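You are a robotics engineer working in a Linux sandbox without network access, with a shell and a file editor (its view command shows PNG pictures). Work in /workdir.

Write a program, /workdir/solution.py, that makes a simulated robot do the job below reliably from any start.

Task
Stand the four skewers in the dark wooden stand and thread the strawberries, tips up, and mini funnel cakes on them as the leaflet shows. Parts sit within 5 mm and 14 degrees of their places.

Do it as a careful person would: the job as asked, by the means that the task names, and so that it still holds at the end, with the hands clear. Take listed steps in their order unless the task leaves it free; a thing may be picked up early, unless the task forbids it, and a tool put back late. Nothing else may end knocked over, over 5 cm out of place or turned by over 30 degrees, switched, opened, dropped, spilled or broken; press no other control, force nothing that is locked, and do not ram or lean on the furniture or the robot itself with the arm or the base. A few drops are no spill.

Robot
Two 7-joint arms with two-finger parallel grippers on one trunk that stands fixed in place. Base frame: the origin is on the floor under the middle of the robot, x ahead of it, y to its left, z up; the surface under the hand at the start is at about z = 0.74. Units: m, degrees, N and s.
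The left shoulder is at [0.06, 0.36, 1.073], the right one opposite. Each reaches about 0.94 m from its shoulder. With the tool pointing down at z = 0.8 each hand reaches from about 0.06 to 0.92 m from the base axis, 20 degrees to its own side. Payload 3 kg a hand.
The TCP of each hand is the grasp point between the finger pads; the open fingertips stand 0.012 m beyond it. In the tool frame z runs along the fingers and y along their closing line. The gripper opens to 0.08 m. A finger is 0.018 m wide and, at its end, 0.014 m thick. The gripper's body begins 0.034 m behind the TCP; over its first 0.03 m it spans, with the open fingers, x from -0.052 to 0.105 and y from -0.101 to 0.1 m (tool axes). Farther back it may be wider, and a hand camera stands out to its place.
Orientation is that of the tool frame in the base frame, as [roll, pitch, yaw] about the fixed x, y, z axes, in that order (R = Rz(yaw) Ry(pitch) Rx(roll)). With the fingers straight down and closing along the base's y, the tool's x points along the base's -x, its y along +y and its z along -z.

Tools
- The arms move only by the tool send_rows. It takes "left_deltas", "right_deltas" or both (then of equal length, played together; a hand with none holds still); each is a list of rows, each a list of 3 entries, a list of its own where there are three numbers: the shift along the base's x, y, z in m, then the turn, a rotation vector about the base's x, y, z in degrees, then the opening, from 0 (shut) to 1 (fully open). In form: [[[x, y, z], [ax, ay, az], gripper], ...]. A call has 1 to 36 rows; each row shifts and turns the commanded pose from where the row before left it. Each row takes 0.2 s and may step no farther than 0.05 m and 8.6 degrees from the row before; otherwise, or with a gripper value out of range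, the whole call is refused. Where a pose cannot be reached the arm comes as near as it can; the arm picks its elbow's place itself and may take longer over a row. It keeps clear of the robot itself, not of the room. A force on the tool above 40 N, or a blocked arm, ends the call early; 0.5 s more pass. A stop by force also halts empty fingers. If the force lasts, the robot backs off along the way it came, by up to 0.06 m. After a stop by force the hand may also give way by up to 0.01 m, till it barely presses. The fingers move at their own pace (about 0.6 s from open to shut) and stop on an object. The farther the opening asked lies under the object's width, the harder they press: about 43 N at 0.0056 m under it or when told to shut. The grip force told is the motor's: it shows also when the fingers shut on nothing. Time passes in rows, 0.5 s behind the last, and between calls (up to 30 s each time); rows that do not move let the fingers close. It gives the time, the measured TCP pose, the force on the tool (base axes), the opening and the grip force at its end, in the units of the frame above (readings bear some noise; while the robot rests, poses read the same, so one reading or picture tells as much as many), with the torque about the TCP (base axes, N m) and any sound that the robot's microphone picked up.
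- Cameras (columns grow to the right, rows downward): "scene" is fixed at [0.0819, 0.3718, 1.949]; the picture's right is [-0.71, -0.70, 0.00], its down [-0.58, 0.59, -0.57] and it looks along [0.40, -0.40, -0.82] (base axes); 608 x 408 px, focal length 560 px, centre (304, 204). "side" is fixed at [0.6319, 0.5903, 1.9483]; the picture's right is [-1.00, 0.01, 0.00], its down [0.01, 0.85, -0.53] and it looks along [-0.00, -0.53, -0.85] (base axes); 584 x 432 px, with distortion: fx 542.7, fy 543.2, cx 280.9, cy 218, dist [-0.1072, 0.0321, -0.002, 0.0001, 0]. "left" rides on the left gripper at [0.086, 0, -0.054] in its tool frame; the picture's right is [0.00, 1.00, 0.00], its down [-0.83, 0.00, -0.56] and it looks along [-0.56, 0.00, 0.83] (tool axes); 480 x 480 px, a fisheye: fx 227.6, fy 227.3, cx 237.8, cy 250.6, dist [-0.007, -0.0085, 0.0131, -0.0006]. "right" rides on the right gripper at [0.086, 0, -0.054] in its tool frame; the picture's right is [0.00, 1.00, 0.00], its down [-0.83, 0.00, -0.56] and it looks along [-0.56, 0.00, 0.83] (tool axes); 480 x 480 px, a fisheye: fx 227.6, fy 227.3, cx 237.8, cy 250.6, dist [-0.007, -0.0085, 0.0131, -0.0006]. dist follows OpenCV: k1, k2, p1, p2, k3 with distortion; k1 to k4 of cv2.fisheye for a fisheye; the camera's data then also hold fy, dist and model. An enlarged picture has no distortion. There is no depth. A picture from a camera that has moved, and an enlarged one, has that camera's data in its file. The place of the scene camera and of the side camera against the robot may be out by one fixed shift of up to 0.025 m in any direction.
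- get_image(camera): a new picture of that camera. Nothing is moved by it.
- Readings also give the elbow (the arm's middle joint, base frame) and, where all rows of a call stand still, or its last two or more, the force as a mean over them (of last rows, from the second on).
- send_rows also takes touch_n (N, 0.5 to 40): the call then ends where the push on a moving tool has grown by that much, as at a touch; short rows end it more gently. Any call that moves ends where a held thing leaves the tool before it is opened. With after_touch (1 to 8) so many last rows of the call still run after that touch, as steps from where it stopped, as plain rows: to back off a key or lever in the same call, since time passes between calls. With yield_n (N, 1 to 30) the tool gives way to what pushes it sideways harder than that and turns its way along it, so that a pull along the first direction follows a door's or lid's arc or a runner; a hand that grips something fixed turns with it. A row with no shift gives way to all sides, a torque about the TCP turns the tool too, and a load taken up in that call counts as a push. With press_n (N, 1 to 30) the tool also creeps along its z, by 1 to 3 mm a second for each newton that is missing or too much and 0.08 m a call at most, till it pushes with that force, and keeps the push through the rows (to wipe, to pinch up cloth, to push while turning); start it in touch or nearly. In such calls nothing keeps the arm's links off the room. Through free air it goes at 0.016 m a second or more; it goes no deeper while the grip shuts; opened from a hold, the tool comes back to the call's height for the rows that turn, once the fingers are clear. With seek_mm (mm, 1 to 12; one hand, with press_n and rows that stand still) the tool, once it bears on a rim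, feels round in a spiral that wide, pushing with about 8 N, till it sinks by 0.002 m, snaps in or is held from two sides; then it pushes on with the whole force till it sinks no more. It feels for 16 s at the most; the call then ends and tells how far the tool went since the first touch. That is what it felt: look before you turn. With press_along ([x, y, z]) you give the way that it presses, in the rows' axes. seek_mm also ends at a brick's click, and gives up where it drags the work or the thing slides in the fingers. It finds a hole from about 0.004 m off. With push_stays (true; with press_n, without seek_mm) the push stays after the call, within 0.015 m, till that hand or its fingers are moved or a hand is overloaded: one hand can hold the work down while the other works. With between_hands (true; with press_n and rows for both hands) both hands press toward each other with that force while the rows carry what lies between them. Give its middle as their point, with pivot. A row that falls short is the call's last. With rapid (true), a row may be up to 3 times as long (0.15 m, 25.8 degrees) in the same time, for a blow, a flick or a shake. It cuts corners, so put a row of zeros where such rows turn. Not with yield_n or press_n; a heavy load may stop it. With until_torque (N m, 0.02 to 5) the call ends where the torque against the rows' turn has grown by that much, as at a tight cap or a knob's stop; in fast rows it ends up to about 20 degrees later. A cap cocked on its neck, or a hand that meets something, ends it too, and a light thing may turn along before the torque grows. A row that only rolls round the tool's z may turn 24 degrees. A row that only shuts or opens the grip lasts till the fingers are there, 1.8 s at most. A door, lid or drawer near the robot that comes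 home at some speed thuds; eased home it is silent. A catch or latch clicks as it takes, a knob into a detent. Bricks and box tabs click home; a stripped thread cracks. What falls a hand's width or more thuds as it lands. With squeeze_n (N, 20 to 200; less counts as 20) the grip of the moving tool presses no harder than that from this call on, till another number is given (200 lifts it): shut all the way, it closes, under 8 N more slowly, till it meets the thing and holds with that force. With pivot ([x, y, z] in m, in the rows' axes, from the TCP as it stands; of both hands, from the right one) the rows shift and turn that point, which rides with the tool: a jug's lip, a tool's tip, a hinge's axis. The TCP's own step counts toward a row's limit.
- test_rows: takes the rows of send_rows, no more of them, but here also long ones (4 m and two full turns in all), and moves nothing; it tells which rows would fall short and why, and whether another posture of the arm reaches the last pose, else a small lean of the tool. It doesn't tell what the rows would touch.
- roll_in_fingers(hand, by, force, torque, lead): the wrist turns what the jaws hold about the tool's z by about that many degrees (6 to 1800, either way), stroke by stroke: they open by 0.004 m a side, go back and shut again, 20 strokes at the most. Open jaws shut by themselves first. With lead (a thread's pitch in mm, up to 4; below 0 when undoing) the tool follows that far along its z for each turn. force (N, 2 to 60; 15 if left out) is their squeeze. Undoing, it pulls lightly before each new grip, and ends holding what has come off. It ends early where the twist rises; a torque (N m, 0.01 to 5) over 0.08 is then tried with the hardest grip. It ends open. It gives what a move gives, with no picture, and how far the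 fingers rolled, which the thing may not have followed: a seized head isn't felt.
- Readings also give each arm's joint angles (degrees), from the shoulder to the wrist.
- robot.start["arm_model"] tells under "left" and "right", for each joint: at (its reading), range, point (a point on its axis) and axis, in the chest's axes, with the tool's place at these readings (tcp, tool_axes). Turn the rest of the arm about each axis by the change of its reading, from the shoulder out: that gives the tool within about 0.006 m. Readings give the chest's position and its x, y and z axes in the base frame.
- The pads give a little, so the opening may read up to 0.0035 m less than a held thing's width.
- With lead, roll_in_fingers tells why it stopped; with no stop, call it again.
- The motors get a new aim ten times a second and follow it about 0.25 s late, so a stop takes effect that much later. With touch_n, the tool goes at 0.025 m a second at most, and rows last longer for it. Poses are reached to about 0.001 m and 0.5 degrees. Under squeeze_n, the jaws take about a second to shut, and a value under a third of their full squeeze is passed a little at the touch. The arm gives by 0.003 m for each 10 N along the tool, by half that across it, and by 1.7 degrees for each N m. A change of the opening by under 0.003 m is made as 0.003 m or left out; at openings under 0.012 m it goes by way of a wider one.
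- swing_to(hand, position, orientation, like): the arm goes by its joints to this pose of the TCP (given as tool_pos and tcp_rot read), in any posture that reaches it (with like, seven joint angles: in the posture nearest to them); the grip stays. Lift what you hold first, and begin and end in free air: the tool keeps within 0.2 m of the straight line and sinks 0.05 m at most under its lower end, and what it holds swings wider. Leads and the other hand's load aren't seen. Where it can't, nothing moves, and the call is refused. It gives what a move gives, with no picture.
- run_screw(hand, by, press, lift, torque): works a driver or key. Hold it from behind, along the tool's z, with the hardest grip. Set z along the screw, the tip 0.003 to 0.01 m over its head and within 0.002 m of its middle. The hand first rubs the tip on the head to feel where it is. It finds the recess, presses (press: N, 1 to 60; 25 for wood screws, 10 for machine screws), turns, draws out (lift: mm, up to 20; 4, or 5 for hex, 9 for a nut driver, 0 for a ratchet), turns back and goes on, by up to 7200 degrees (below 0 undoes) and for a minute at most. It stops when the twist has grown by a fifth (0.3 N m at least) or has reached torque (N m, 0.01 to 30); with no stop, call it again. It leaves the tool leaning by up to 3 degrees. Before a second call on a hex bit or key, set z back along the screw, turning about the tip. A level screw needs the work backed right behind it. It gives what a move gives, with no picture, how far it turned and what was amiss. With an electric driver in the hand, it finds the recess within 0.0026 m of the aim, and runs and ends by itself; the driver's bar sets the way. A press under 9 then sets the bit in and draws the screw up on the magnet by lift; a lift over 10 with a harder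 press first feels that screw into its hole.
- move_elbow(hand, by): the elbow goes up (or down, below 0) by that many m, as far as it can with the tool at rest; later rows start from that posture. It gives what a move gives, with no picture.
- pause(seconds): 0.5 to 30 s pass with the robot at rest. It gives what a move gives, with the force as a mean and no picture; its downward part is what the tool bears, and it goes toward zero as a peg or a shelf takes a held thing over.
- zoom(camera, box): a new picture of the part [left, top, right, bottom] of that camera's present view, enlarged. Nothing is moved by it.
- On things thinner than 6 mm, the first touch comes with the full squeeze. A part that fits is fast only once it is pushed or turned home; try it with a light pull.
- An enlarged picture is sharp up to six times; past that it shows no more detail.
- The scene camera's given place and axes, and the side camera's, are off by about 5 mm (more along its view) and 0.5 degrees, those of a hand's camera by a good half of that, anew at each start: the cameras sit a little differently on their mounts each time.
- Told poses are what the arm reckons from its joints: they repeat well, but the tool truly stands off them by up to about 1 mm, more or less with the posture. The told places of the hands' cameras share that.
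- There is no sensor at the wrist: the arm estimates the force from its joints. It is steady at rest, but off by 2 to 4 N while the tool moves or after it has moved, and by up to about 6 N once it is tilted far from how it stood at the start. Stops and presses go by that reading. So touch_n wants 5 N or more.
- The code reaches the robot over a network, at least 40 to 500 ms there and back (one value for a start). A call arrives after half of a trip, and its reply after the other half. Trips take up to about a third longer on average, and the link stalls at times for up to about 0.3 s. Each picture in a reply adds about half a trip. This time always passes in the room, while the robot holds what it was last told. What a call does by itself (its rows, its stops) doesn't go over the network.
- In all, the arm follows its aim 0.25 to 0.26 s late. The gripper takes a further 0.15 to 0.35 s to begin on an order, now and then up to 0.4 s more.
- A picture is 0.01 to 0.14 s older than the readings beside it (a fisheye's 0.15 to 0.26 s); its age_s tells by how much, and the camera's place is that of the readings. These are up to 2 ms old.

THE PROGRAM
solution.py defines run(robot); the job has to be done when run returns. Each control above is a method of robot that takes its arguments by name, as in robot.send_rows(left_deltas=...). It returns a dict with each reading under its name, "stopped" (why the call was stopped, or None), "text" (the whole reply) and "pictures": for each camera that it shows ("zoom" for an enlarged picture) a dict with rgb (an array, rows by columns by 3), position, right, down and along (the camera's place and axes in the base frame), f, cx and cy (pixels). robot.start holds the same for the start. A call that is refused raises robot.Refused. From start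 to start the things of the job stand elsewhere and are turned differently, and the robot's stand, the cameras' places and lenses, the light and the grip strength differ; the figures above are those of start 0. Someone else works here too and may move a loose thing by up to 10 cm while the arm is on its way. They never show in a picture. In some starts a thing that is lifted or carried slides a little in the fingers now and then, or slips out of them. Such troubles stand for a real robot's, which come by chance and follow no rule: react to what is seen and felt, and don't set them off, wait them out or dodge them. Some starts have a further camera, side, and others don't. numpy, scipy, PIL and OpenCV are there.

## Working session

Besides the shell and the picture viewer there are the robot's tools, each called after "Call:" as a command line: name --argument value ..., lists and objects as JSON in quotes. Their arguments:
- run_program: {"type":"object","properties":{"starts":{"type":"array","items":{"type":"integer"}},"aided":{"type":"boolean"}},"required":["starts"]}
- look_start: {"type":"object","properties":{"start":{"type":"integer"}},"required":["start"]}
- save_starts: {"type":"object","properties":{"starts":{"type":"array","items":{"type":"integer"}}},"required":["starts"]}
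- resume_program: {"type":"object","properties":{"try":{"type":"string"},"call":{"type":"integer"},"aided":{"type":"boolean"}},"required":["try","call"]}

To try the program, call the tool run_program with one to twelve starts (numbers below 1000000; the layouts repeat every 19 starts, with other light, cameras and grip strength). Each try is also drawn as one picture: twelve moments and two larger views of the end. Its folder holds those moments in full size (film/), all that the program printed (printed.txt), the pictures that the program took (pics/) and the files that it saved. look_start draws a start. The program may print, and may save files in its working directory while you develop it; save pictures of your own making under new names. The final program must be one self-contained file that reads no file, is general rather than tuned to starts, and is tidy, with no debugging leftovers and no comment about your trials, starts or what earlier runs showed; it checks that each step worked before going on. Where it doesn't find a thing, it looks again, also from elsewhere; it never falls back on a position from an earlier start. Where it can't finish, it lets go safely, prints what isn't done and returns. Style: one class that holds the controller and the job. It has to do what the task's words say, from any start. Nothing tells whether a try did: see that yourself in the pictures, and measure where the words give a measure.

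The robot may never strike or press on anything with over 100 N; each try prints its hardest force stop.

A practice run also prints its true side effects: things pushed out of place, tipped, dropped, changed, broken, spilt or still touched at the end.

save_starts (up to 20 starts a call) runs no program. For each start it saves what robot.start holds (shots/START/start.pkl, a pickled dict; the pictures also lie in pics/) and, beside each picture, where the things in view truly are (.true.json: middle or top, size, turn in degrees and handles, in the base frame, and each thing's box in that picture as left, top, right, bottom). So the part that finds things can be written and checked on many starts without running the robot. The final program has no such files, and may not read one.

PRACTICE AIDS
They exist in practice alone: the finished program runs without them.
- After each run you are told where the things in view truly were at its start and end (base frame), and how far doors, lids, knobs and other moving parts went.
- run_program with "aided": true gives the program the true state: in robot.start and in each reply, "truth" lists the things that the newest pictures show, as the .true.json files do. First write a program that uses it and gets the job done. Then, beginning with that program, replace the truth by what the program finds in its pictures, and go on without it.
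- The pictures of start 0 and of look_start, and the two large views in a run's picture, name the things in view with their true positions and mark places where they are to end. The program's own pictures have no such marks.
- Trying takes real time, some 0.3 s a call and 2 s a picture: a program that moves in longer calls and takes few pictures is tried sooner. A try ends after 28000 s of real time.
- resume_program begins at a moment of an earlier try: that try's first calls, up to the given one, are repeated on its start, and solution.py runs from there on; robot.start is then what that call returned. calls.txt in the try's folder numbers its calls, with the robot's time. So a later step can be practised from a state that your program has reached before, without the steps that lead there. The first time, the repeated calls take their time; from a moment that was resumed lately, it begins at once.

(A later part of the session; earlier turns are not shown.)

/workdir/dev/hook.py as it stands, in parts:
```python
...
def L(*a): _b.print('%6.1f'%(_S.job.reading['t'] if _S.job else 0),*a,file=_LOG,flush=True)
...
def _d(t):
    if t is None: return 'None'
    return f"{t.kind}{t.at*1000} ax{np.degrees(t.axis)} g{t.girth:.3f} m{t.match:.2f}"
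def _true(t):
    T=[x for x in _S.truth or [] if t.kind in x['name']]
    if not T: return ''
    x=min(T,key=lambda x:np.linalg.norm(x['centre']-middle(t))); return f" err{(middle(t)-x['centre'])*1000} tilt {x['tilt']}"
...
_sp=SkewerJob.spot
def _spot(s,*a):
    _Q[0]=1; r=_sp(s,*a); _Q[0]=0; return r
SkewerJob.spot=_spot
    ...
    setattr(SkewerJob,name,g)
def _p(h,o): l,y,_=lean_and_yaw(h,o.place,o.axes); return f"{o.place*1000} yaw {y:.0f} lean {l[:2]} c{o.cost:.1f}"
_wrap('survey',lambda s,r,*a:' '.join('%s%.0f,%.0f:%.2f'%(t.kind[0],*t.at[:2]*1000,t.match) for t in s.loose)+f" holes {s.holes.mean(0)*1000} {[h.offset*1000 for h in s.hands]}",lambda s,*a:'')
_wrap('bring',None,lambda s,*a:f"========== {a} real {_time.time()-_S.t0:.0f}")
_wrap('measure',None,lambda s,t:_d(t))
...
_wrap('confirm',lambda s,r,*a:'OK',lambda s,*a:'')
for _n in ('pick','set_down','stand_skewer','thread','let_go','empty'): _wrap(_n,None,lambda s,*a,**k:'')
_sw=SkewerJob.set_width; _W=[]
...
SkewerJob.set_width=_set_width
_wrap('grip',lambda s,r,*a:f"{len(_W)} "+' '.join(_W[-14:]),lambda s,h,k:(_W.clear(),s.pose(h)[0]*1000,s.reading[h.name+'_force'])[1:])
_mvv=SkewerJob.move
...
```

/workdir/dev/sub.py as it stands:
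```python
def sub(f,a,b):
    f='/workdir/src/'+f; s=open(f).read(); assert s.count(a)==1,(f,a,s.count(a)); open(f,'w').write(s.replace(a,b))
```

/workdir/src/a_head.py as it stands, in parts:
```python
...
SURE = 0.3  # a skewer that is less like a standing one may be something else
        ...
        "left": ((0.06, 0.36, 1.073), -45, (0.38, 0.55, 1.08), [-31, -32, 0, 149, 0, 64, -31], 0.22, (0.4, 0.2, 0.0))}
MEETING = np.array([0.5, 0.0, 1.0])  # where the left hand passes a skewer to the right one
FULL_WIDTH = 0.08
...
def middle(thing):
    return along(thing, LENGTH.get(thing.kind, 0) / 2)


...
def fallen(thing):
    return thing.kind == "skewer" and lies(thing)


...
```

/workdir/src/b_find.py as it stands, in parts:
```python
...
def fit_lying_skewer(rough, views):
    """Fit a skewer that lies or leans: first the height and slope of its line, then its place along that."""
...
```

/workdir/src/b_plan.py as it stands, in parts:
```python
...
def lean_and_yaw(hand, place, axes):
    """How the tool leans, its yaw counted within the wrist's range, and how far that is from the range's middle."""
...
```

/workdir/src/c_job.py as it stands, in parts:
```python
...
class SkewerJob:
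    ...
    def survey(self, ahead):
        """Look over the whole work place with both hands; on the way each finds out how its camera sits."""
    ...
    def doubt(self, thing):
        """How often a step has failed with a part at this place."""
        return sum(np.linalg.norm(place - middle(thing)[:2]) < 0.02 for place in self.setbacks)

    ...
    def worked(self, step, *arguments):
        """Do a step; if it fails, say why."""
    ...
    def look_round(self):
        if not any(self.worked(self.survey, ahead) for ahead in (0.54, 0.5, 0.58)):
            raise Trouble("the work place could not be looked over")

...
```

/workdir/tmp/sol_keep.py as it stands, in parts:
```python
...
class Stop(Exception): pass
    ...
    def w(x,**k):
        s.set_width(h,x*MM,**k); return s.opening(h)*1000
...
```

```bash
cd /workdir; sed -n 1,380p src/c_job.py
```

```text
class Trouble(Exception):
    """A step did not work."""


class SkewerJob:
    """Drives both arms and does the job."""

    def __init__(self, robot):
        self.robot, self.reading = robot, robot.start
        self.hands = []
        for name, (shoulder, easy_roll, rest, rest_joints, crossing, survey) in ARMS.items():
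            hand = Record(name=name, shoulder=np.array(shoulder), easy_roll=easy_roll, rest=np.array(rest),
                          rest_joints=rest_joints, crossing=crossing, survey=survey, width=FULL_WIDTH, held=None,
                          offset=np.zeros(3), white=np.zeros(2), calibrated=False)
            hand.aim = self.pose(hand)
            hand.lens = robot.start["pictures"].get(name) or robot.get_image(camera=name)["pictures"][name]
            hand.shift = hand.lens["position"] - hand.aim[0] - hand.aim[1] @ MOUNT_AT
            self.hands.append(hand)
        self.right, self.left = self.hands
        self.board = self.stand = self.holes = self.ground = self.fence = None
        self.loose, self.holders, self.setbacks = [], [], []
        self.stacks = [[] for _ in range(4)]

    # ----- Moving -----

    def pose(self, hand):
        axes = Rotation.from_euler("xyz", self.reading[hand.name + "_tcp_rot"], degrees=True).as_matrix()
        return np.array(self.reading[hand.name + "_tool_pos"]), axes

    def opening(self, hand):
        return self.reading[hand.name + "_grip_width"]

    def rows(self, hand, poses):
        return [[(b[0] - a[0]).tolist(), Rotation.from_matrix(b[1] @ a[1].T).as_rotvec(degrees=True).tolist(),
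                 hand.width / FULL_WIDTH] for a, b in zip([hand.aim] + poses, poses)]

    def move(self, hand, waypoints, step=0.04, **options):
        """Go through the waypoints. Returns whether a touch that was asked for ended the move."""
        poses = [hand.aim]
        for waypoint in waypoints:
            poses += between(hand, poses[-1], waypoint, step)
        poses = poses[1:] + poses[-1:]
        for first in range(0, len(poses), 36):
            some = poses[first:first + 36]
            self.reading = self.robot.send_rows(**{hand.name + "_deltas": self.rows(hand, some)}, **options)
            hand.aim, stopped = some[-1], self.reading["stopped"]
            if not stopped and self.miss(hand) > 0.002:
                self.reading = self.robot.pause(seconds=0.6)
            miss = self.miss(hand)
            if stopped or miss > 0.002:
                hand.aim = self.pose(hand)
            if stopped and "touch_n" in options and "as much as was asked" in stopped:
                return True
            if stopped or miss > 0.006:
                raise Trouble(f"the {hand.name} arm stopped: {stopped or 'it fell short'}")
        return False

    def miss(self, hand):
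        """How far the hand is from where it was sent; a turn counts by what it does 0.1 m from the TCP."""
        place, axes = self.pose(hand)
        return max(np.linalg.norm(place - hand.aim[0]), 0.1 * np.abs(axes - hand.aim[1]).max())

    def shift(self, hand, by, step=0.02, **options):
        return self.move(hand, [(hand.aim[0] + by, hand.aim[1])], step, **options)

    def set_width(self, hand, width):
        """Give the fingers an opening; returns the grip force."""
        rows = [[[0, 0, 0], [0, 0, 0], width / FULL_WIDTH]] * 2
        self.reading = self.robot.send_rows(**{hand.name + "_deltas": rows})
        hand.width = width
        if self.reading["stopped"]:
            hand.aim = self.pose(hand)
        return self.reading[hand.name + "_grip_force"]

    def grip_force(self, hand):
        return np.mean([self.set_width(hand, hand.width) for _ in range(3)])

    def route(self, hand, goal):
        """Waypoints to a pose: up, across above everything on the way, and down."""
        points = shell(max(hand.width, self.opening(hand)))[0]
        if hand.held:
            points = np.vstack([points] + bodies(hand.held))
        level = min(hand.aim[0][2], goal[0][2])
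        if self.ground is not None:
            heights = self.heights(fenced=False)
            for_hand, for_arm = (cv2.dilate(heights, disc(margin / CELL)) for margin in (0.016, FOREARM_RADIUS))
            for place, axes in between(hand, hand.aim, goal, 0.02):
                world = points @ axes.T + [place[0], place[1], 0]
                balls = posture(hand, place[None], axes[None]).balls[0] - place[2] * UP
                level = max(level, (for_hand[cells(world)] - world[:, 2]).max() + (0.03 if hand.held else 0.018),
                            (for_arm[cells(balls)] - balls[:, 2]).max() + FOREARM_RADIUS + 0.01)
        return [(np.r_[place[:2], level], axes) for place, axes in (hand.aim, goal) if level - place[2] > 0.001] + [goal]

    def twisted(self, hand):
        """Whether the roll joints of the upper arm or of the wrist have wound far against each other."""
        joints = self.reading[hand.name + "_joint angles"]
        return abs(joints[2]) > 40 or abs(joints[4]) > 100

    def park(self, hand):
        """Take a hand to its rest, and untwist the arm there."""
        if np.linalg.norm(hand.aim[0] - hand.rest) > 0.01:
            if not self.worked(self.move, hand, self.route(hand, (hand.rest, DOWN))):
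                self.shift(hand, UP * max(0.98 - hand.aim[0][2], 0))
        if self.twisted(hand) or np.linalg.norm(hand.aim[0] - hand.rest) > 0.01:
            self.reading = self.robot.swing_to(hand=hand.name, position=hand.rest.tolist(), orientation=[180, 0, 180],
                                               like=hand.rest_joints)
            hand.aim = self.pose(hand)

    def travel(self, hand, place, axes=DOWN):
        """Take a hand to a pose, the other hand going to its rest first."""
        for other in self.hands:
            if other is not hand:
                self.park(other)
        self.move(hand, self.route(hand, (place, axes)), 0.03 if hand.held else 0.045)

    # ----- Looking -----

    def picture(self, hand, points, margin=0.0):
        """An enlarged picture of the hand's camera that takes in these points and a margin round them."""
        place, axes = self.pose(hand)
        d = ((np.asarray(points) - place) @ axes - MOUNT_AT - hand.offset) @ MOUNT_AXES
        pixels = unit(d[:, :2]) * np.arctan2(np.hypot(d[:, 0], d[:, 1]), d[:, 2])[:, None] * hand.lens["f"]
        room = margin / np.linalg.norm(d, axis=1)[:, None] * hand.lens["f"]
        pixels = np.vstack([pixels - room, pixels + room]) + [hand.lens["cx"], hand.lens["cy"]]
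        size = int(np.clip(np.ptp(pixels, axis=0).max(), 80, 340))
        left, top = np.clip((pixels.min(0) + pixels.max(0) - size) / 2, 0, 480 - size).astype(int).tolist()
        return self.robot.zoom(camera=hand.name, box=[left, top, left + size, top + size])["pictures"]["zoom"]

    def view(self, hand, picture):
        return make_view(picture, hand.shift, hand.offset, hand.white, self.opening(hand))

    def look(self, hand, points, margin):
        return self.view(hand, self.picture(hand, np.vstack(points), margin))

    def survey(self, ahead):
        """Look over the whole work place with both hands; on the way each finds out how its camera sits."""
        views = []
        for hand in self.hands:
            pictures, pads = [], []
            self.set_width(hand, FULL_WIDTH)
            for y in hand.survey:
                self.travel(hand, np.array([ahead, y, 1.04]))
                pictures.append(self.picture(hand, [[ahead - 0.18, y, BOARD], [ahead + 0.45, y, BOARD]]))
                if not hand.calibrated:
                    place, axes = self.pose(hand)
                    pads.append(self.picture(hand, place + np.array([[0, -0.066, 0], [0, 0.066, 0]]) @ axes.T))
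            if not hand.calibrated:
                offset = camera_offset([self.view(hand, p) for p in pads])
                if offset is None:
                    raise Trouble(f"the {hand.name} camera doesn't see the finger pads clearly")
                tints = np.vstack([self.view(hand, p).image[::4, ::4, 1:].reshape(-1, 2) for p in pictures])
                hand.white = np.median(tints[tints[:, 1] < np.median(tints[:, 1])], axis=0)
                hand.offset, hand.calibrated = offset, True
            views += [self.view(hand, p) for p in pictures]
        if not any(self.stacks):
            board = find_board(views)
            holes = board and find_holes(views, board)
            if holes is None:
                raise Trouble("the board with the stand was not found")
            self.board, self.holes = board, holes
            row = unit(self.holes[0] - self.holes[3])[:2]
            self.stand = Record(middle=self.holes.mean(0)[:2], half=[0.042, 0.152],
                                axes=np.array([[row[1], -row[0]], row]).T)
        self.take_stock(self.without_stacks(views))

    def level(self, places):
        """The height of what a loose part at these places rests on."""
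        return np.select([outside(self.stand, places) < 0, outside(self.board, places) < 0.002], [STAND, BOARD], TABLE)

    def without_stacks(self, views):
        for view in views:
            for thing in sum(self.stacks, []):
                for solid in bodies(thing):
                    hide(view.free, view, solid, 2 + int(view.f / 80))
        return views

    def spot(self, kind, views, lying=False):
        """Rough places of the loose parts of a kind, each with its likeness as its match."""
        in_front = (GRID - self.board.middle) @ self.board.axes[:, 0] < self.board.half[0] + 0.02
        if kind == "skewer" and lying:
            return lying_skewers(views, in_front & (np.abs(outside(self.board, GRID) + 0.005) > 0.009))
        score = likeness(kind, views, np.maximum(self.level(GRID), TABLE if kind == "skewer" else BOARD)) * in_front
        found = []
        for place, value in peaks(score, LEAST_LIKENESS[kind], 0.032):
            thing = part(kind, np.r_[place, self.level(place)])
            if kind == "skewer":
                value *= 2 * self.best_fit(thing, sorted(views, key=lambda v: abs(v.at[1] - place[1]))[:2]).match
            thing.match = value
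            found.append(thing)
        return found

    def doubt(self, thing):
        """How often a step has failed with a part at this place."""
        return sum(np.linalg.norm(place - middle(thing)[:2]) < 0.02 for place in self.setbacks)

    def is_new(self, thing):
        """Whether no loose part is entered at this one's place."""
        return all(np.linalg.norm((middle(thing) - middle(other))[:2]) > (0.045 if thing.kind == other.kind == "skewer" else 0.03)
                   for other in self.loose)

    def take_stock(self, views):
        """Enter the loose parts and the fixed obstacles that the views show."""
        self.loose = []
        for kind, total in (("berry", 6), ("cake", 6), ("skewer", 4)):
            wanted = total - sum(thing.kind == kind for stack in self.stacks for thing in stack)
            found = [f for f in self.spot(kind, views) if self.is_new(f)]
            if kind == "skewer" and sum(f.match > SURE for f in found) < wanted:
                for thing in self.spot(kind, views, lying=True):
                    thing.match *= SURE
                    found.append(thing)
            most = len(self.loose) + wanted + (kind == "skewer" and wanted > 0)
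            for thing in sorted(found, key=lambda f: -f.match * 0.7 ** self.doubt(f)):
                if len(self.loose) < most and self.is_new(thing):
                    self.loose.append(thing)
        ground = self.level(GRID)
        top = overhead(views, BOARD)
        cloth = (top[..., 1] > 0.25) & (top[..., 2] < 0.3) & (outside(self.board, GRID) > 0.02)
        depth, aside = np.moveaxis((GRID - self.board.middle) @ self.board.axes, 2, 0)
        behind = depth - self.board.half[0]
        for thing in self.loose:
            cloth &= np.linalg.norm(GRID - thing.at[:2], axis=2) > 0.027
        cloth = cv2.morphologyEx(np.uint8(cloth & (behind < 0)), cv2.MORPH_OPEN, disc(1))
        _, patches, stats, _ = cv2.connectedComponentsWithStats(cloth)
        cloth &= stats[patches, cv2.CC_STAT_AREA] * CELL ** 2 > 0.0002
        inside = cv2.distanceTransform(cv2.morphologyEx(cloth, cv2.MORPH_CLOSE, disc(8)), cv2.DIST_L2, 3) * CELL
        ground = np.where(inside > 0, TABLE + np.minimum(0.015 + 1.2 * inside, 0.06), ground)
        leaflet = (behind > 0.005) & (np.abs((GRID - self.stand.middle) @ self.stand.axes[:, 1]) < 0.21)
        self.fence = np.where(leaflet, TABLE + 0.02 + 4 * behind, 0) + 2.0 * (
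            (behind > 0.1) | (np.abs(aside) > self.board.half[1] + 0.22))
        self.ground = ground.astype(np.float32)

    def heights(self, without=(), fenced=True):
        """The height of everything on the work place, seen from above."""
        heights = np.maximum(self.ground, self.fence, dtype=np.float32) if fenced else self.ground.copy()
        for thing in self.loose + self.holders + sum(self.stacks, []):
            if not any(thing is other for other in without):
                raise_to(heights, thing)
        return heights

    def widened(self, without=()):
        """The heights with everything widened by each of the hand's margins, and by the forearm's radius."""
        heights = self.heights(without)
        return Record(hand=[cv2.dilate(heights, disc(margin / CELL)) for margin in MARGINS],
                      arm=cv2.dilate(heights, disc(FOREARM_RADIUS / CELL)))

    def viewpoints(self, hand, spot):
        """Three free places from which a hand sees a spot from well apart."""
        level = 0.97 if spot[2] > 0.8 else 0.93
        places = spot * [1, 1, 0] + np.array([[x, y, level] for x in np.arange(-0.12, 0.05, 0.02)
                                              for y in np.arange(-0.14, 0.15, 0.02)])
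        costs = room_costs(self.widened(), places, np.array([DOWN] * len(places)), FULL_WIDTH)
        costs[spare_reach(hand, places) < 0.015] = np.inf
        sight = (spot - places) @ DOWN
        costs += 1.0 * (np.abs(sight[:, 0]) > 0.6 * sight[:, 2])
        if not np.isfinite(costs).any():
            return []
        chosen = [places[np.argmin(costs + 30 * np.linalg.norm(places[:, :2] - spot[:2] - wanted, axis=1))]
                  for wanted in ([-0.03, 0.11], [0.03, 0], [-0.03, -0.11])]
        return chosen if abs(hand.aim[0][1] - chosen[0][1]) < abs(hand.aim[0][1] - chosen[2][1]) else chosen[::-1]

    def inspect(self, thing, wide=False):
        """Three close views of a part, and if asked for a wider one with each."""
        centre = middle(thing)
        hand = max(self.hands, key=lambda h: min(spare_reach(h, np.r_[centre[:2], 0.93]), 0.04)
                   + 0.001 * (h.name == "right") + 0.002 * (np.linalg.norm(h.aim[0] - h.rest) > 0.01))
        views, wider = [], []
        hand.width = FULL_WIDTH
        if self.twisted(hand):
            self.park(hand)
        for place in self.viewpoints(hand, centre):
            self.travel(hand, place)
            views.append(self.look(hand, bodies(thing), 0.04 if fallen(thing) else 0.022))
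            if wide:
                wider.append(self.look(hand, [centre], 0.12))
        return views, wider

    def measure(self, thing):
        """Find a loose part's pose, and enter any food that has come to lie near it."""
        views, wider = map(self.without_stacks, self.inspect(thing, wide=True))
        centre = middle(thing)[:2]
        near = [f for f in self.spot(thing.kind, views, lies(thing))
                if np.linalg.norm(middle(f)[:2] - centre) < (0.05 if fallen(thing) else 0.025)]
        found = self.best_fit(near[0] if near else thing, views)
        if found.match < (0.3 if thing.kind == "skewer" else 0.4) + 0.12 * (not near):
            raise Trouble(f"the {thing.kind} is not clearly where it was seen")
        vars(thing).update(vars(found))
        for other in self.spot("berry", wider) + self.spot("cake", wider):
            if other.match > 0.5 and np.linalg.norm(other.at[:2] - centre) < 0.1 and self.is_new(other):
                self.loose.append(other)

    def merit(self, thing):
        """A fitted part's match, less a charge for reaching into what it should rest on."""
        points = np.vstack(bodies(thing))
        return thing.match - 30 * max(self.level(points).min() - points[:, 2].min() - 0.004, 0)

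    def best_fit(self, rough, views):
        """Fit a part to the views whichever way it leans; one that sits flat is set exactly upright."""
        kind, half = rough.kind, LENGTH[rough.kind] / 2
        if fallen(rough):
            return fit_lying_skewer(rough, views)
        if kind == "skewer":
            return fit(rough, views, (3, 2, 1.5, 1), shift=[3, 3, 1], lean=0.5, girth=0.001, pivot=FOOT)
        axes = [UP, -UP] + [turn([0, 0, heading]) @ turn([0, tilt, 0]) @ UP for heading in range(0, 360, 45)
                            for tilt in ((30, 105) if kind == "berry" else (20, 55))]
        level = self.level(middle(rough))
        centre = np.r_[middle(rough)[:2], (max(BOARD, level) + level) / 2 + half]
        found = max((fit(centred(kind, centre, a), views, (7, 5, 3, 2)) for a in axes
                     if kind == "berry" or a[2] > 0), key=self.merit)
        found = fit(found, views, (2, 1.5, 1.5))
        centre = middle(found)
        level = self.level(centre)
        if angle(found.axis, UP) < 11 and abs(centre[2] - half - level) < 0.0025:
            flat = part(kind, np.r_[centre[:2], level], UP, found.girth)
            return fit(flat, views, (2, 1.5), shift=[5, 5, 0.02], lean=0.02)
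        return found

    def see_held(self, hand, also=(), resting=False):
        """Find the held part between the fingers. Returns the view, and how far the part has moved and turned."""
        held, kind = hand.held, hand.held.kind
        thing = out_of_tool(held, *self.pose(hand))
        solids = np.vstack(bodies(thing))
        view = self.look(hand, [solids, solids - 0.015 * UP, *also], 0.008 if not also else 0.012)
        close = Record(**{**vars(view), "at": MOUNT_AT + hand.offset, "axes": MOUNT_AXES, "close": True})
        pivot = -held.at @ held.axis if kind == "skewer" else 0.01

        def attempt(slide, tilt):
            axis = turn([0, tilt, 0]) @ held.axis
            guess = part(kind, along(held, pivot) - axis * pivot - slide * UP @ view.tool, axis, held.girth)
            found = fit(guess, [close], (4, 3, 2, 1.5, 1), shift=[2, 0.4, 0.3 if resting else 1.5], lean=[1, 2.5],
                        girth=0.01 if resting else 0.001, pivot=pivot)
            return found.match - (0.06 if kind == "skewer" else 0.15) * bool(slide or tilt), found

        tries = [attempt(0, 0)]
        if not resting and kind == "skewer":
            tries += [attempt(slide * MM, tilt) for slide in range(0, 25, 4) for tilt in (-5, 0, 5)]
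        elif not resting and tries[0][0] < HELD_MATCH[kind] + 0.05:
            tries += [attempt(slide * MM, tilt) for slide in range(-4, 13, 4) for tilt in (-20, 0, 20)]
            tries += [attempt(0, tilt) for tilt in range(36, 325, 12) if kind == "berry"]
        match, found = max(tries, key=lambda t: t[0])
        if match < HELD_MATCH[kind]:
            raise Trouble(f"the {kind} is not seen between the fingers")
        hand.held = found
        return view, view.tool @ (middle(found) - middle(held)), angle(found.axis, held.axis)

    def next_on(self, kind, index):
        """The next part at a hole of the stand, as it sits when it is home."""
        if kind == "skewer":
            return part(kind, self.holes[index] - FOOT * UP)
        below = self.stacks[index][-1]
        return part(kind, along(below, COLLAR_TOP if below.kind == "skewer" else LENGTH[below.kind]))

    def confirm(self, kind, index):
        """Look whether the next part at a hole of the stand is home, and enter it if it is."""
        home = self.next_on(kind, index)
        self.stacks[index].append(home)
        try:
            views, _ = self.inspect(home)
        finally:
            self.stacks[index].pop()
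        found = fit(home, views, (4, 3, 2, 1.5), shift=2, lean=3, girth=0.001 if kind == "skewer" else 0.02)
        if found.match < 0.32 or np.linalg.norm(middle(found) - middle(home)) > 0.005:
            raise Trouble(f"no {kind} is seen at place {index + 1}")
        self.stacks[index].append(home)

    # ----- Planning -----

    def grasps(self, hand, thing, widened):
        """The free ways for a hand to take a part, cheapest first."""
        options = []
        for height, axes, backs, cost, key in holds(thing):
            for back in backs if axes[2, 2] < -0.3 else ():
                place = along(thing, height) - back * MM * axes[:, 2]
                options.append(Record(hand=hand, place=place, axes=axes, key=(height, key, back),
                                      cost=cost + 0.35 * (back - backs[0]) + 2 * abs(axes[2, 1]),
                                      held=into_tool(thing, place, axes)))
        return ranked(hand, options, widened, thing.kind)

    def seat(self, held, index):
```

```bash
cd /workdir; sed -n 381,760p src/c_job.py; cat dev/e40.py; cat dev/expbase.py
```

```text
        """Where a held part's lower end is when it is let go at a hole of the stand."""
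        if held.kind == "skewer":
            return self.holes[index] - FOOT * UP
        tip = along(self.stacks[index][0], LENGTH["skewer"])
        return tip - UP * (0.028 - held.at @ held.axis)

    def seatings(self, hand, held, index, widened):
        """The free ways to bring a held part to its place in the stand, cheapest first."""
        options = []
        for yaw in range(0, 360, 10):
            axes = tool_axes(yaw, pitch_of(held))
            options.append(Record(place=self.seat(held, index) - axes @ held.at, axes=axes, cost=0))
        return ranked(hand, options, widened, held.kind, 70 if held.kind == "skewer" else 33, slanted=False)

    def free_spots(self, hand, kind, index, without=()):
        """Roomy level spots that this hand reaches, and also the hand that is to take the part on from there."""
        heights = self.heights(without)
        places = np.dstack([GRID, heights])

        def distance(free):
            return cv2.distanceTransform(np.uint8(free), cv2.DIST_L2, 3) * CELL

        level = distance(np.abs(heights - BOARD) < MM) + distance(np.abs(heights - TABLE) < MM)
        room = np.minimum(distance(heights < BOARD + MM), distance(heights < STAND + 0.005) - 0.05)
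        second, size = max(self.hands, key=lambda h: spare_reach(h, self.holes[index] + 0.2 * UP)), 0.028
        if kind == "skewer":
            second, size = self.left, 0.072
        spare = np.minimum(*(spare_reach(h, places) for h in (hand, second)))
        score = np.minimum(room, 0.07) + np.minimum(spare, 0.05) - 0.03 * (heights < BOARD - MM)
        score -= 0.04 * np.linalg.norm(GRID - self.stand.middle, axis=2)
        score *= (level > size) & (room > 0.025) & (spare > 0.025) & (outside(self.board, GRID) < size + 0.032)
        return [(places[cells(place)], 30 * (0.12 - value)) for place, value in peaks(score, 0.005, 0.04)[:8]]

    def settings(self, hand, held, spots, widened, pitches):
        """The free ways to set a held part down on one of the spots, cheapest first; pitches maps to their costs."""
        options = []
        for pitch, extra in pitches.items():
            for yaw in range(0, 360, 15):
                axes = tool_axes(yaw, pitch)
                thing = out_of_tool(held, np.zeros(3), axes)
                lowest = min(solid[:, 2].min() for solid in bodies(thing))
                for spot, cost in spots:
                    place = spot - np.r_[middle(thing)[:2], lowest - 0.0015]
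                    options.append(Record(place=place, axes=axes, cost=cost + extra, spot=spot, axis=thing.axis))
        return ranked(hand, options, widened, held.kind)

    def standings(self, hand, held, spots, widened):
        """The free ways to set held food down so near upright that it settles that way."""
        upright = pitch_of(held)
        pitches = {p: 0.15 * abs(upright - p) for p in (upright, *range(-45, 46, 5))
                   if abs(p) < 48 and p * upright >= 0 and 0 <= abs(upright) - abs(p) <= 36}
        return self.settings(hand, held, spots, widened, pitches)

    def layings(self, hand, held, spots, widened):
        """The free ways to lay a held part down so that it can be taken anew.

        Food is then taken steeply from its tip's side; a skewer is taken by the left hand, to be handed over.
        """
        second, tilt, slant = (self.left, 97, 0) if held.kind == "skewer" else (hand, 105, 45)
        pitch = min(range(-20, 41, 5), key=lambda p: abs(angle(tool_axes(0, p) @ held.axis, UP) - tilt) + 0.5 * abs(p))
        sequels = []
        for end in self.settings(hand, held, spots, widened, {pitch: 0}):
            axes = tool_axes(heading_of(end.axis), slant)
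            sequels.append(Record(place=end.spot + 0.021 * UP, axes=axes, cost=end.cost, end=end))
        return [sequel.end for sequel in ranked(second, sequels, widened, held.kind)]

    def handings(self, hand, held):
        """The way to hand a skewer over, if the left hand has it near its collar with the tip away from the camera."""
        able = hand is self.left and -111 < pitch_of(held) < -79 and -held.at @ held.axis < 0.07
        return [Record(cost=0)] * bool(able)

    def plan(self, thing, index):
        """The best grasp of a part and where it goes: to the stand, or else upright or lying to a free spot."""
        widened = self.widened([thing])
        at_hole = self.widened([thing, *self.stacks[index]])
        best = {}
        for hand in self.hands:
            for grasp in self.grasps(hand, thing, widened):
                best.setdefault((hand.name, grasp.key), grasp)
        grasps = sorted(best.values(), key=lambda g: g.cost)
        detours = [self.standings] * (thing.kind != "skewer") + [self.layings]
        for ways in [None] + detours:
            plans = []
            spots = {hand.name: self.free_spots(hand, thing.kind, index, [thing]) for hand in self.hands if ways}
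            for grasp in grasps:
                if len(plans) > 5 or plans and grasp.cost > plans[0].grasp.cost + 2:
                    break
                if endwise(grasp.held) and ways != self.layings:
                    continue
                if ways:
                    ends = ways(grasp.hand, grasp.held, spots[grasp.hand.name], widened)
                elif fallen(thing):
                    ends = self.handings(grasp.hand, grasp.held)
                else:
                    ends = self.seatings(grasp.hand, grasp.held, index, at_hole)
                plans += [Record(grasp=grasp, direct=ways is None, end=end) for end in ends[:1]]
            if plans:
                return min(plans, key=lambda p: p.grasp.cost + p.end.cost)
        raise Trouble(f"there is no free way to take the {thing.kind}")

    # ----- Handling -----

    def grip(self, hand, kind, thickness=0.006):
        """Shut the fingers on a skewer, or close in on soft food a millimetre at a time until they just bear on it."""
        if kind == "skewer":
            self.set_width(hand, 0.0)
            if not -0.003 < self.opening(hand) - thickness < 0.002:
                raise Trouble("the fingers did not get the skewer")
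            return
        widest, narrowest, enough = FEEL[kind]
        self.set_width(hand, widest + 0.008)
        above = self.opening(hand) - 0.004
        self.set_width(hand, above)
        touched = False
        while above > narrowest + 0.004:
            # The smallest move is 3 mm, so each step is 4 mm in and 3 mm out. The reading is coarse, hence the mean.
            above = (above + self.opening(hand)) / 2
            self.set_width(hand, above - 0.004 + SHORT_OF)
            force = self.grip_force(hand)
            if force > enough or touched and force > FIRST_TOUCH:
                return
            touched = force > FIRST_TOUCH
            above += force / FINGER_STIFFNESS - MM
            self.set_width(hand, above + SHORT_OF)
        raise Trouble(f"the fingers did not find the {kind}")

    def hold(self, hand, thing):
        """Enter a part as held; the fingers have drawn it to their middle."""
        held = into_tool(thing, *self.pose(hand))
        if endwise(held):
            held.at[1] -= along(held, ENDWISE_GRASP[held.kind][0])[1]
        else:
            held = part(held.kind, held.at * [1, 0, 1], held.axis * [1, 0, 1], held.girth)
        hand.held = held

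    def pick(self, thing, grasp):
        """Take a part, with a last look just above it."""
        hand, kind = grasp.hand, thing.kind
        back = -grasp.axes[:, 2] * 0.04
        hand.width = OPEN_WIDTH[kind] if kind != "skewer" else 0.05
        self.travel(hand, grasp.place + back, grasp.axes)
        view = self.look(hand, bodies(thing), 0.014)
        seen = fit(thing, [view], (4, 3, 2, 1.5, 1), shift=[3, 3, 0.1], lean=0.3, girth=0.01)
        if seen.match < 0.35 or np.linalg.norm(seen.at - thing.at) > 0.004:
            raise Trouble(f"the {kind} has moved")
        place = grasp.place + middle(seen) - middle(thing)
        lag = hand.aim[0] - view.tcp
        hand.width = OPEN_WIDTH[kind]
        self.move(hand, [(place + lag + back, grasp.axes)])
        if self.move(hand, [(place + lag, grasp.axes)], 0.004, touch_n=6):
            raise Trouble(f"the hand touched something on its way to the {kind}")
        self.grip(hand, kind, COLLAR_TOP - FOOT if endwise(grasp.held) else 0.006)
        self.loose = [other for other in self.loose if other is not thing]
        if kind == "skewer" and seen.axis[2] > 0.9:
            self.holders.append(part("holder", seen.at))
        self.hold(hand, seen)
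        self.see_held(hand, resting=True)
        self.shift(hand, UP * (0.05 if kind == "skewer" else 0.03), 0.01)
        self.check_hold(hand)

    def check_hold(self, hand, also=()):
        """A view of the held part, and whether it sits as before. Food that has slid far has to be taken anew."""
        view, moved, turned = self.see_held(hand, also)
        if hand.held.kind != "skewer" and (np.linalg.norm(moved) > 0.004 or turned > 7):
            raise Trouble(f"the {hand.held.kind} has slid in the fingers")
        return view, np.linalg.norm(moved) < 0.004 and turned < 2

    def let_go(self, hand, slanted=False):
        """Open the fingers and draw the hand away."""
        width = OPEN_WIDTH[hand.held.kind] if hand.held else min(self.opening(hand) + 0.01, FULL_WIDTH)
        for _ in range(2):
            self.set_width(hand, width)
        hand.held = None
        self.shift(hand, -0.03 * hand.aim[1][:, 2] * slanted + UP * (0.02 if slanted else 0.05))

    def set_down(self, hand, end):
        """Put the held part on a free spot; returns it as it should lie there."""
        self.travel(hand, end.place + 0.03 * UP, end.axes)
        self.shift(hand, hand.aim[0] - self.pose(hand)[0] - 0.03 * UP, 0.004, touch_n=6)
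        thing = out_of_tool(hand.held, *self.pose(hand))
        self.loose.append(thing)
        self.let_go(hand, slanted=True)
        return thing

    def hand_over(self):
        """Pass the skewer that the left hand holds crosswise to the right hand, which takes it along its shaft."""
        giver, taker = self.left, self.right
        self.travel(giver, MEETING, tool_axes(-90, pitch_of(giver.held) + 45))
        self.see_held(giver)
        skewer = out_of_tool(giver.held, *self.pose(giver))
        place, axes = along(skewer, STANDING_GRASP["skewer"]), turn(lean_to(UP, skewer.axis)) @ tool_axes(90)
        taker.width = OPEN_WIDTH["skewer"]
        self.move(taker, [(place + 0.06 * skewer.axis, axes)])
        try:
            if self.move(taker, [(place, axes)], 0.004, touch_n=8):
                raise Trouble("the right hand touched something on its way to the skewer")
            self.grip(taker, "skewer")
        except Trouble:
            self.let_go(taker, slanted=True)
            raise
        self.hold(taker, skewer)
        self.let_go(giver, slanted=True)
        self.see_held(taker)

    def hover(self, hand, index, target, gap):
        """Hold the part upright, a gap above a target at the stand. Returns a view of both, and the pose to end in."""
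        widened = self.widened(self.stacks[index])
        for _ in range(3):
            ends = self.seatings(hand, hand.held, index, widened)
            if not ends:
                raise Trouble(f"there is no free way to bring the {hand.held.kind} to the stand")
            end = ends[0]
            self.travel(hand, end.place + UP * (target[2] + gap - self.seat(hand.held, index)[2]), end.axes)
            view, steady = self.check_hold(hand, [target])
            if steady:
                return view, end
        raise Trouble(f"the {hand.held.kind} doesn't keep still in the fingers")

    def stand_skewer(self, hand, index):
        """Put the held skewer's foot into a hole of the stand."""
        view, _ = self.hover(hand, index, self.holes[index], 0.03)
        hole = fit(part("hole", self.holes[index]), [view], (5, 3, 2, 1, 1), shift=[5, 5, 0.02], lean=0.02, girth=0.1)
        if hole.match < 0.3:
            raise Trouble("the hole is not seen clearly")
        above = hand.aim[0] + hole.at + 0.004 * UP - out_of_tool(hand.held, view.tcp, view.tool).at
        for miss in np.array([(0, 0), (1, 0), (-1, 0), (0, 1), (0, -1), (1, 1), (-1, -1), (1, -1), (-1, 1)]) * 0.0017:
            self.move(hand, [(above + np.r_[miss, 0], hand.aim[1])], 0.004, touch_n=8)
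            start = self.pose(hand)[0][2]
            self.shift(hand, -UP * (FOOT + 0.007), 0.003, touch_n=6)
            if start - self.pose(hand)[0][2] > FOOT - 0.002:
                break
            self.shift(hand, UP * (above[2] - hand.aim[0][2]), 0.01)
        else:
            raise Trouble("the skewer did not go into its hole")
        self.holes[index] = hole.at + np.r_[miss, 0]
        self.let_go(hand)

    def thread(self, hand, index):
        """Lower the held food over a skewer's tip and let it slide home."""
        skewer, kind = self.stacks[index][0], hand.held.kind
        tip = along(skewer, LENGTH["skewer"])
        view, end = self.hover(hand, index, tip, 0.042)
        piece = out_of_tool(hand.held, view.tcp, view.tool)
        hide(view.free, view, bodies(piece)[0], 6)
        seen = fit(skewer, [view], (4, 3, 2, 1, 1), shift=[2, 2, 0.1], lean=0.05, girth=0.001,
                   shape=[[(100, 3)] + SHAPE["skewer"][0][1:]])
        if seen.match > 0.3:
            tip = along(seen, LENGTH["skewer"])
        self.shift(hand, tip + 0.008 * UP - along(piece, 0.004), 0.01)
        touched = self.shift(hand, -0.013 * UP, 0.003, touch_n=6)
        _, moved, turned = self.see_held(hand)
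        if touched or moved[2] > 0.004 or turned > 8:
            raise Trouble(f"the {kind} did not go over the tip")
        self.shift(hand, UP * (end.place[2] - self.pose(hand)[0][2]), 0.003, touch_n=6)
        self.let_go(hand)

    def choose(self, kind, index):
        """The loose part of a kind that suits this hole best."""
        things = [thing for thing in self.loose if thing.kind == kind]
        if not things:
            raise Trouble(f"no loose {kind} was found")
        over = self.holes[index] + 0.2 * UP

        def cost(thing):
            able = [spare_reach(hand, middle(thing)) > 0.015 for hand in self.hands]
            direct = any(can and spare_reach(hand, over) > 0.015 for hand, can in zip(self.hands, able))
            return np.linalg.norm(thing.at - over) - direct + 0.5 * able[0] * direct + 2 * self.doubt(thing) + 3 * (kind == "skewer" and thing.match <= SURE)
        return min(things, key=cost)

    def bring(self, kind, index):
        """Get a part of this kind to a hole of the stand, by way of free spots where one grasp won't do."""
        thing = self.choose(kind, index)
        for _ in range(5):
            self.setbacks.append(middle(thing)[:2])
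            self.measure(thing)
            plan = self.plan(thing, index)
            hand = plan.grasp.hand
            self.pick(thing, plan.grasp)
            self.setbacks.pop()
            if plan.direct:
                if fallen(thing):
                    self.hand_over()
                    hand = self.right
                return (self.stand_skewer if kind == "skewer" else self.thread)(hand, index)
            thing = self.set_down(hand, plan.end)
        raise Trouble(f"the {kind} could not be made ready")

    def still_holds(self, hand):
        if hand.held.kind == "skewer":
            return self.opening(hand) > 0.0015
        try:
            self.see_held(hand)
            return True
        except Trouble:
            return self.grip_force(hand) > FIRST_TOUCH

    def empty(self, hand, index):
        """Put down what a hand still holds, or stand its skewer if it can, and bring the hand up clear."""
        if hand.held and self.still_holds(hand):
            kind = hand.held.kind
            if kind == "skewer" and hand.held.axis[2] < -0.5:
                return self.stand_skewer(hand, index)
            spots, widened = self.free_spots(hand, kind, index), self.widened()
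            ends = kind != "skewer" and not endwise(hand.held) and self.standings(hand, hand.held, spots, widened)
            ends = ends or self.layings(hand, hand.held, spots, widened)
            ends = ends or self.settings(hand, hand.held, spots, widened, {0: 0})
            if not ends:
                raise Trouble(f"there is no free spot for the {kind}")
            self.set_down(hand, ends[0])
        elif hand.held or hand.aim[0][2] < 0.92:
            self.let_go(hand, slanted=hand.aim[0][2] < 0.83)

    # ----- The job -----

    def worked(self, step, *arguments):
        """Do a step; if it fails, say why."""
        try:
            step(*arguments)
            return True
        except (Trouble, self.robot.Refused) as trouble:
            print(f"Setback: {trouble}")
            return False

    def look_round(self):
        if not any(self.worked(self.survey, ahead) for ahead in (0.54, 0.5, 0.58)):
            raise Trouble("the work place could not be looked over")

    def place(self, kind, index):
        """Do one step of the leaflet, again and again with a new look round, until it is seen to be done."""
        for _ in range(10):
            if not self.worked(self.bring, kind, index):
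                for hand in self.hands:
                    if not any(self.worked(self.empty, hand, index) for _ in range(3)):
                        raise Trouble(f"the {hand.name} hand could not be cleared")
            if self.worked(self.confirm, kind, index):
                return
            self.look_round()
            if self.worked(self.confirm, kind, index):
                return
        raise Trouble(f"the {kind} did not get to place {index + 1}")

    def withdraw(self, hand):
        """Lower what a hand still holds until it rests, let go, and park the hand."""
        if hand.held:
            self.worked(lambda: self.shift(hand, UP * (TABLE - hand.aim[0][2]), 0.004, touch_n=6))
            self.worked(self.let_go, hand)
        self.worked(self.park, hand)

    def run(self):
        steps = (("skewer",) * 4,) + LAYERS
        try:
            for kinds in steps:
                self.look_round()
                for index, kind in enumerate(kinds):
                    self.place(kind, index)
        except Trouble as trouble:
            print(f"Stopped: {trouble}")
        for hand in self.hands:
            self.withdraw(hand)
        for index, stack in enumerate(self.stacks):
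            missing = [kinds[index] for kinds in steps[len(stack):]]
            if missing:
                print(f"Not done at place {index + 1} from the left: {', '.join(missing)}")


def run(robot):
    SkewerJob(robot).run()

def _drop(s,hand,index,rng):
    end=s.seatings(hand,hand.held,index,s.widened())[0]; goal=end.place+UP*0.054; f=rng.uniform(0.1,1.0)
    (pl,ax)=between(hand,(np.r_[hand.aim[0][:2],goal[2]],hand.aim[1]),(goal,end.axes),0.002)[:][0]
    way=between(hand,(np.r_[hand.aim[0][:2],goal[2]],hand.aim[1]),(goal,end.axes),0.004); pl,ax=way[int(f*(len(way)-1))]
    s.move(hand,[(np.r_[hand.aim[0][:2],goal[2]],hand.aim[1]),(pl+np.r_[0,rng.uniform(-.02,.02),0],ax)])
    hand.width=0.04; hand.held=None; s.shift(hand,np.r_[rng.uniform(-.01,.01,2),0.0],0.004); s.set_width(hand,0.04); s.shift(hand,UP*0.05)
def _run(s):
    rng=np.random.default_rng(int(abs(s.hands[0].lens['f'])*1000)); s.look_round(); m=int(rng.integers(0,3)); L('placing',m)
    for i in range(4):
        if i<m: s.place('skewer',i); continue
        try:
            th=s.choose('skewer',i); s.measure(th); p=s.plan(th,i); s.pick(th,p.grasp); _drop(s,p.grasp.hand,i,rng)
        except Trouble as e: L('skip',e)
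    seen={}
    _mk=s.view
    def view(h,p):
        for x in _S.truth or []:
            if 'skewer' in x['name']: seen[tuple(np.round(x['centre'],2))]=x
        return _mk(h,p)
    s.view=view; s.look_round()
    s.shift(s.hands[1],UP*0.001); 
    for x in list(seen.values()):
        L('TRUE',x)
        if x['tilt']>10:
            c=np.array(x['centre'])+np.r_[rng.normal(0,.006,2),0]; th=part('berry',c-0.017*UP); _S.tag='lying'; n=_S.n
            s.look0=s.look; s.look=lambda h,p,m:s.look0(h,[c],0.09)
            s.inspect(th); del s.look; L('VIEWS',list(range(n+1,_S.n+1)),x['centre'],x['tilt'])
SkewerJob.run=_run

class Stop(Exception): pass
def _to_berry(s,used,kind='berry'):
    def stop(*a): raise Stop
    s.grip=stop
    for th in [t for t in s.loose if t.kind==kind and not any(t is u for u in used) and outside(s.board,t.at)<-0.03]:
        used.append(th)
        try:
            s.measure(th)
            if angle(th.axis,UP)>1: continue
            g=min([g for h in s.hands for g in s.grasps(h,th,s.widened([th])) if g.key==(0,0)],key=lambda g:g.cost)
            s.pick(th,g)
        except Stop: return g.hand
        except (Trouble,ValueError) as e: L('skip',e)
```

```bash
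cd /workdir; cp -r src tmp/src_039; cat > tmp/p.py <<'E'
import sys; sys.path.insert(0,'dev')
from sub import sub
sub('c_job.py','''    def survey(self, ahead):
        """Look over the whole work place with both hands; on the way each finds out how its camera sits."""
''','''    def survey(self, ahead, aside):
        """Look over the whole work place with both hands; on the way each finds out how its camera sits."""
''')
sub('c_job.py','''            for y in hand.survey:
''','''            for y in np.add(hand.survey, aside):
''')
sub('c_job.py','''    def look_round(self):
        if not any(self.worked(self.survey, ahead) for ahead in (0.54, 0.5, 0.58)):
''','''    def look_round(self, count=0):
        """Survey the work place, from other places with each count."""
        places = np.roll(SURVEY_PLACES, -count, axis=0)
        if not any(self.worked(self.survey, *place) for place in places):
''')
sub('c_job.py','''        for _ in range(10):
            if not self.worked(self.bring''','''        for count in range(10):
            if not self.worked(self.bring''')
sub('c_job.py','''            self.look_round()
            if self.worked(self.confirm''','''            self.look_round(count)
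            if self.worked(self.confirm''')
sub('a_head.py','''MEETING = ''','''SURVEY_PLACES = ((0.54, 0.0), (0.58, 0.05), (0.5, -0.05), (0.58, -0.05), (0.5, 0.05))  # ahead, and shifted sideways
MEETING = ''')
sub('c_job.py','''            return np.linalg.norm(thing.at - over) - direct + 0.5 * able[0] * direct + 2 * self.doubt(thing) + 3 * (kind == "skewer" and thing.match <= SURE)
''','''            unsure = kind == "skewer" and thing.match <= SURE
            return np.linalg.norm(thing.at - over) - direct + 0.5 * able[0] * direct + 2 * self.doubt(thing) + 3 * unsure
''')
E
cat dev/sub.py; python3 tmp/p.py
python3 - <<'E'
p='/workdir/dev/hook.py'; s=open(p).read()
s=s.replace('''def _p(h,o): l,y,_=lean_and_yaw(h,o.place,o.axes); return''','''def _p(h,o):
    if not hasattr(o,'place'): return 'HANDOVER'
    l,y,_=lean_and_yaw(h,o.place,o.axes); return''')
s=s.replace("'thread','let_go','empty')","'thread','let_go','empty','hand_over')")
s=s.replace("lambda s,h,k:(_W.clear()","lambda s,h,k,*a:(_W.clear()")
s=s.replace("def _spot(s,*a):\n    _Q[0]=1; r=_sp(s,*a); _Q[0]=0; return r","def _spot(s,*a,**k):\n    _Q[0]=1; r=_sp(s,*a,**k); _Q[0]=0; return r\n_fl=fit_lying_skewer\ndef fit_lying_skewer(rough,views):\n    q=_Q[0]; _Q[0]=1; r=_fl(rough,views); _Q[0]=q\n    for v in views: v.rec['fits'].append((dict(vars(rough)),dict(vars(r)),(),{},[w.id for w in views]))\n    L('    lying fit',[v.id for v in views],_d(r),_true(r)); return r")
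s=s.replace("'%s%.0f,%.0f:%.2f'%(t.kind[0],*t.at[:2]*1000,t.match)","'%s%.0f,%.0f:%.2f'%('L' if fallen(t) else t.kind[0],*middle(t)[:2]*1000,t.match)")
open(p,'w').write(s)
p='/workdir/dev/expbase.py'; s=open(p).read()
s=s.replace("g.key==(0,0)","g.key[1:]==(0,0)")
open(p,'w').write(s)
E
cat dev/t20.py; cat dev/t13.py
```

```text
def sub(f,a,b):
    f='/workdir/src/'+f; s=open(f).read(); assert s.count(a)==1,(f,a,s.count(a)); open(f,'w').write(s.replace(a,b))
from t17 import *
for run in RUNS:
    R,j,V,T=setup(run); j.take_stock(V)
    for y in (1.5,0.5,-0.5,-1.5): j.holders.append(part('holder',np.r_[j.holes.mean(0)[:2]+[-0.14,y*0.07],BOARD]))
    sk=[t for t in j.loose if t.kind=='skewer']; print(run[-2:],[('L' if lies(t) else 'S')+'%.2f/%.0f'%(t.match,1000*min(np.linalg.norm(middle(t)[:2]-x['centre'][:2]) for x in T)) for t in sk])
    for r,ids,c,t in cases():
        if r!=run: continue
        th=min(sk,key=lambda t:np.linalg.norm(middle(t)-c)); C=j.without_stacks([R.v(i) for i in ids])
        near=[f for f in j.spot('skewer',C,True) if np.linalg.norm((middle(f)-middle(th))[:2])<0.05]; vars(th).update(vars(j.best_fit(near[0],C)))
        keep=j.loose; st_=j.stacks
        for mode in ('now','last'):
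            if mode=='last': j.loose=[t for t in keep if t.kind!='skewer' or t is th]; j.stacks=[[part('skewer',j.holes[i]-FOOT*UP)] for i in range(3)]+[[]]
            t0=time.time()
            try: p=j.plan(th,3); o=f"{p.grasp.hand.name} {p.grasp.key} c{p.grasp.cost:.1f} "+('hand' if p.direct else f'lay {p.end.spot*1000} {p.end.axis*10}')
            except Trouble: o='NONE'
            print('   ',mode,(middle(th)-j.holes.mean(0))*1000,'h%.0f'%np.degrees(np.arctan2(th.axis[1],th.axis[0])),o,'%.0fs'%(time.time()-t0),flush=True)
        j.loose=keep; j.stacks=st_
# offline planner stress test: python3 t13.py START SEED N mode
from t8 import *
d=DS(int(sys.argv[1])); V=d.views('sur_'); j=job(V); j.take_stock(V); mode=sys.argv[4]
for t in j.loose:
    if t.kind=='skewer': j.holders.append(part('holder',t.at))
for kinds in (("skewer",)*4,)+LAYERS[:2]:
    for i,k in enumerate(kinds): j.stacks[i].append(j.next_on(k,i))
rng=np.random.default_rng(int(sys.argv[2]))
def rest(kind,xy,axis):
    t=part(kind,[0,0,0],axis); low=min(b[:,2].min() for b in bodies(t)); t.at=np.r_[xy-middle(t)[:2],j.level(np.array(xy))-low]; return t
print('holes',j.holes.mean(0)*1000,'board',j.board.middle*1000,j.board.half*1000)
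n=0
while n<int(sys.argv[3]):
    xy=j.holes.mean(0)[:2]+rng.uniform([-0.3,-0.3],[0.12,0.65]); kind='berry'; tilt=105
    if mode=='edge':
        if not 0.018<outside(j.board,xy)<0.028: continue
    else:
        kind=rng.choice(['berry','cake']); tilt=rng.choice([105,0]) if kind=='berry' else 0; r=0.018 if kind=='berry' else 0.026
        if not r<outside(j.stand,xy)<0.08 or abs(outside(j.board,xy))<r or outside(j.board,xy)>0.05: continue
    if any(np.linalg.norm(xy-h.at[:2])<0.04 for h in j.holders): continue
    if max(spare_reach(h,np.r_[xy,.76]) for h in j.hands)<0.0: continue
    n+=1
    th=rest(kind,xy,turn([0,0,rng.uniform(0,360)])@turn([0,tilt,0])@UP); out=f"{kind} rel{(middle(th)[:2]-j.holes.mean(0)[:2])*1000} b{outside(j.board,xy)*1000:.0f} s{outside(j.stand,xy)*1000:.0f} t{tilt} h{np.degrees(np.arctan2(th.axis[1],th.axis[0])):.0f}:"
    t0=time.time()
    for k in range(4):
        j.loose=[th]
        try: p=j.plan(th,3)
        except Trouble as e: out+=' NONE'; break
        out+=f" {p.grasp.hand.name[0]}{p.grasp.key}c{p.grasp.cost:.1f}"
        if p.direct: out+=' ok'; break
        t=angle(p.end.axis,UP); out+=f'>{t:.0f}'
        th=rest(kind,p.end.spot[:2],UP if t<45 else unit(p.end.axis*[1,1,0])*np.sin(np.radians(105))+UP*np.cos(np.radians(105)))
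    print(out,'%.0fs'%(time.time()-t0),flush=True)
```

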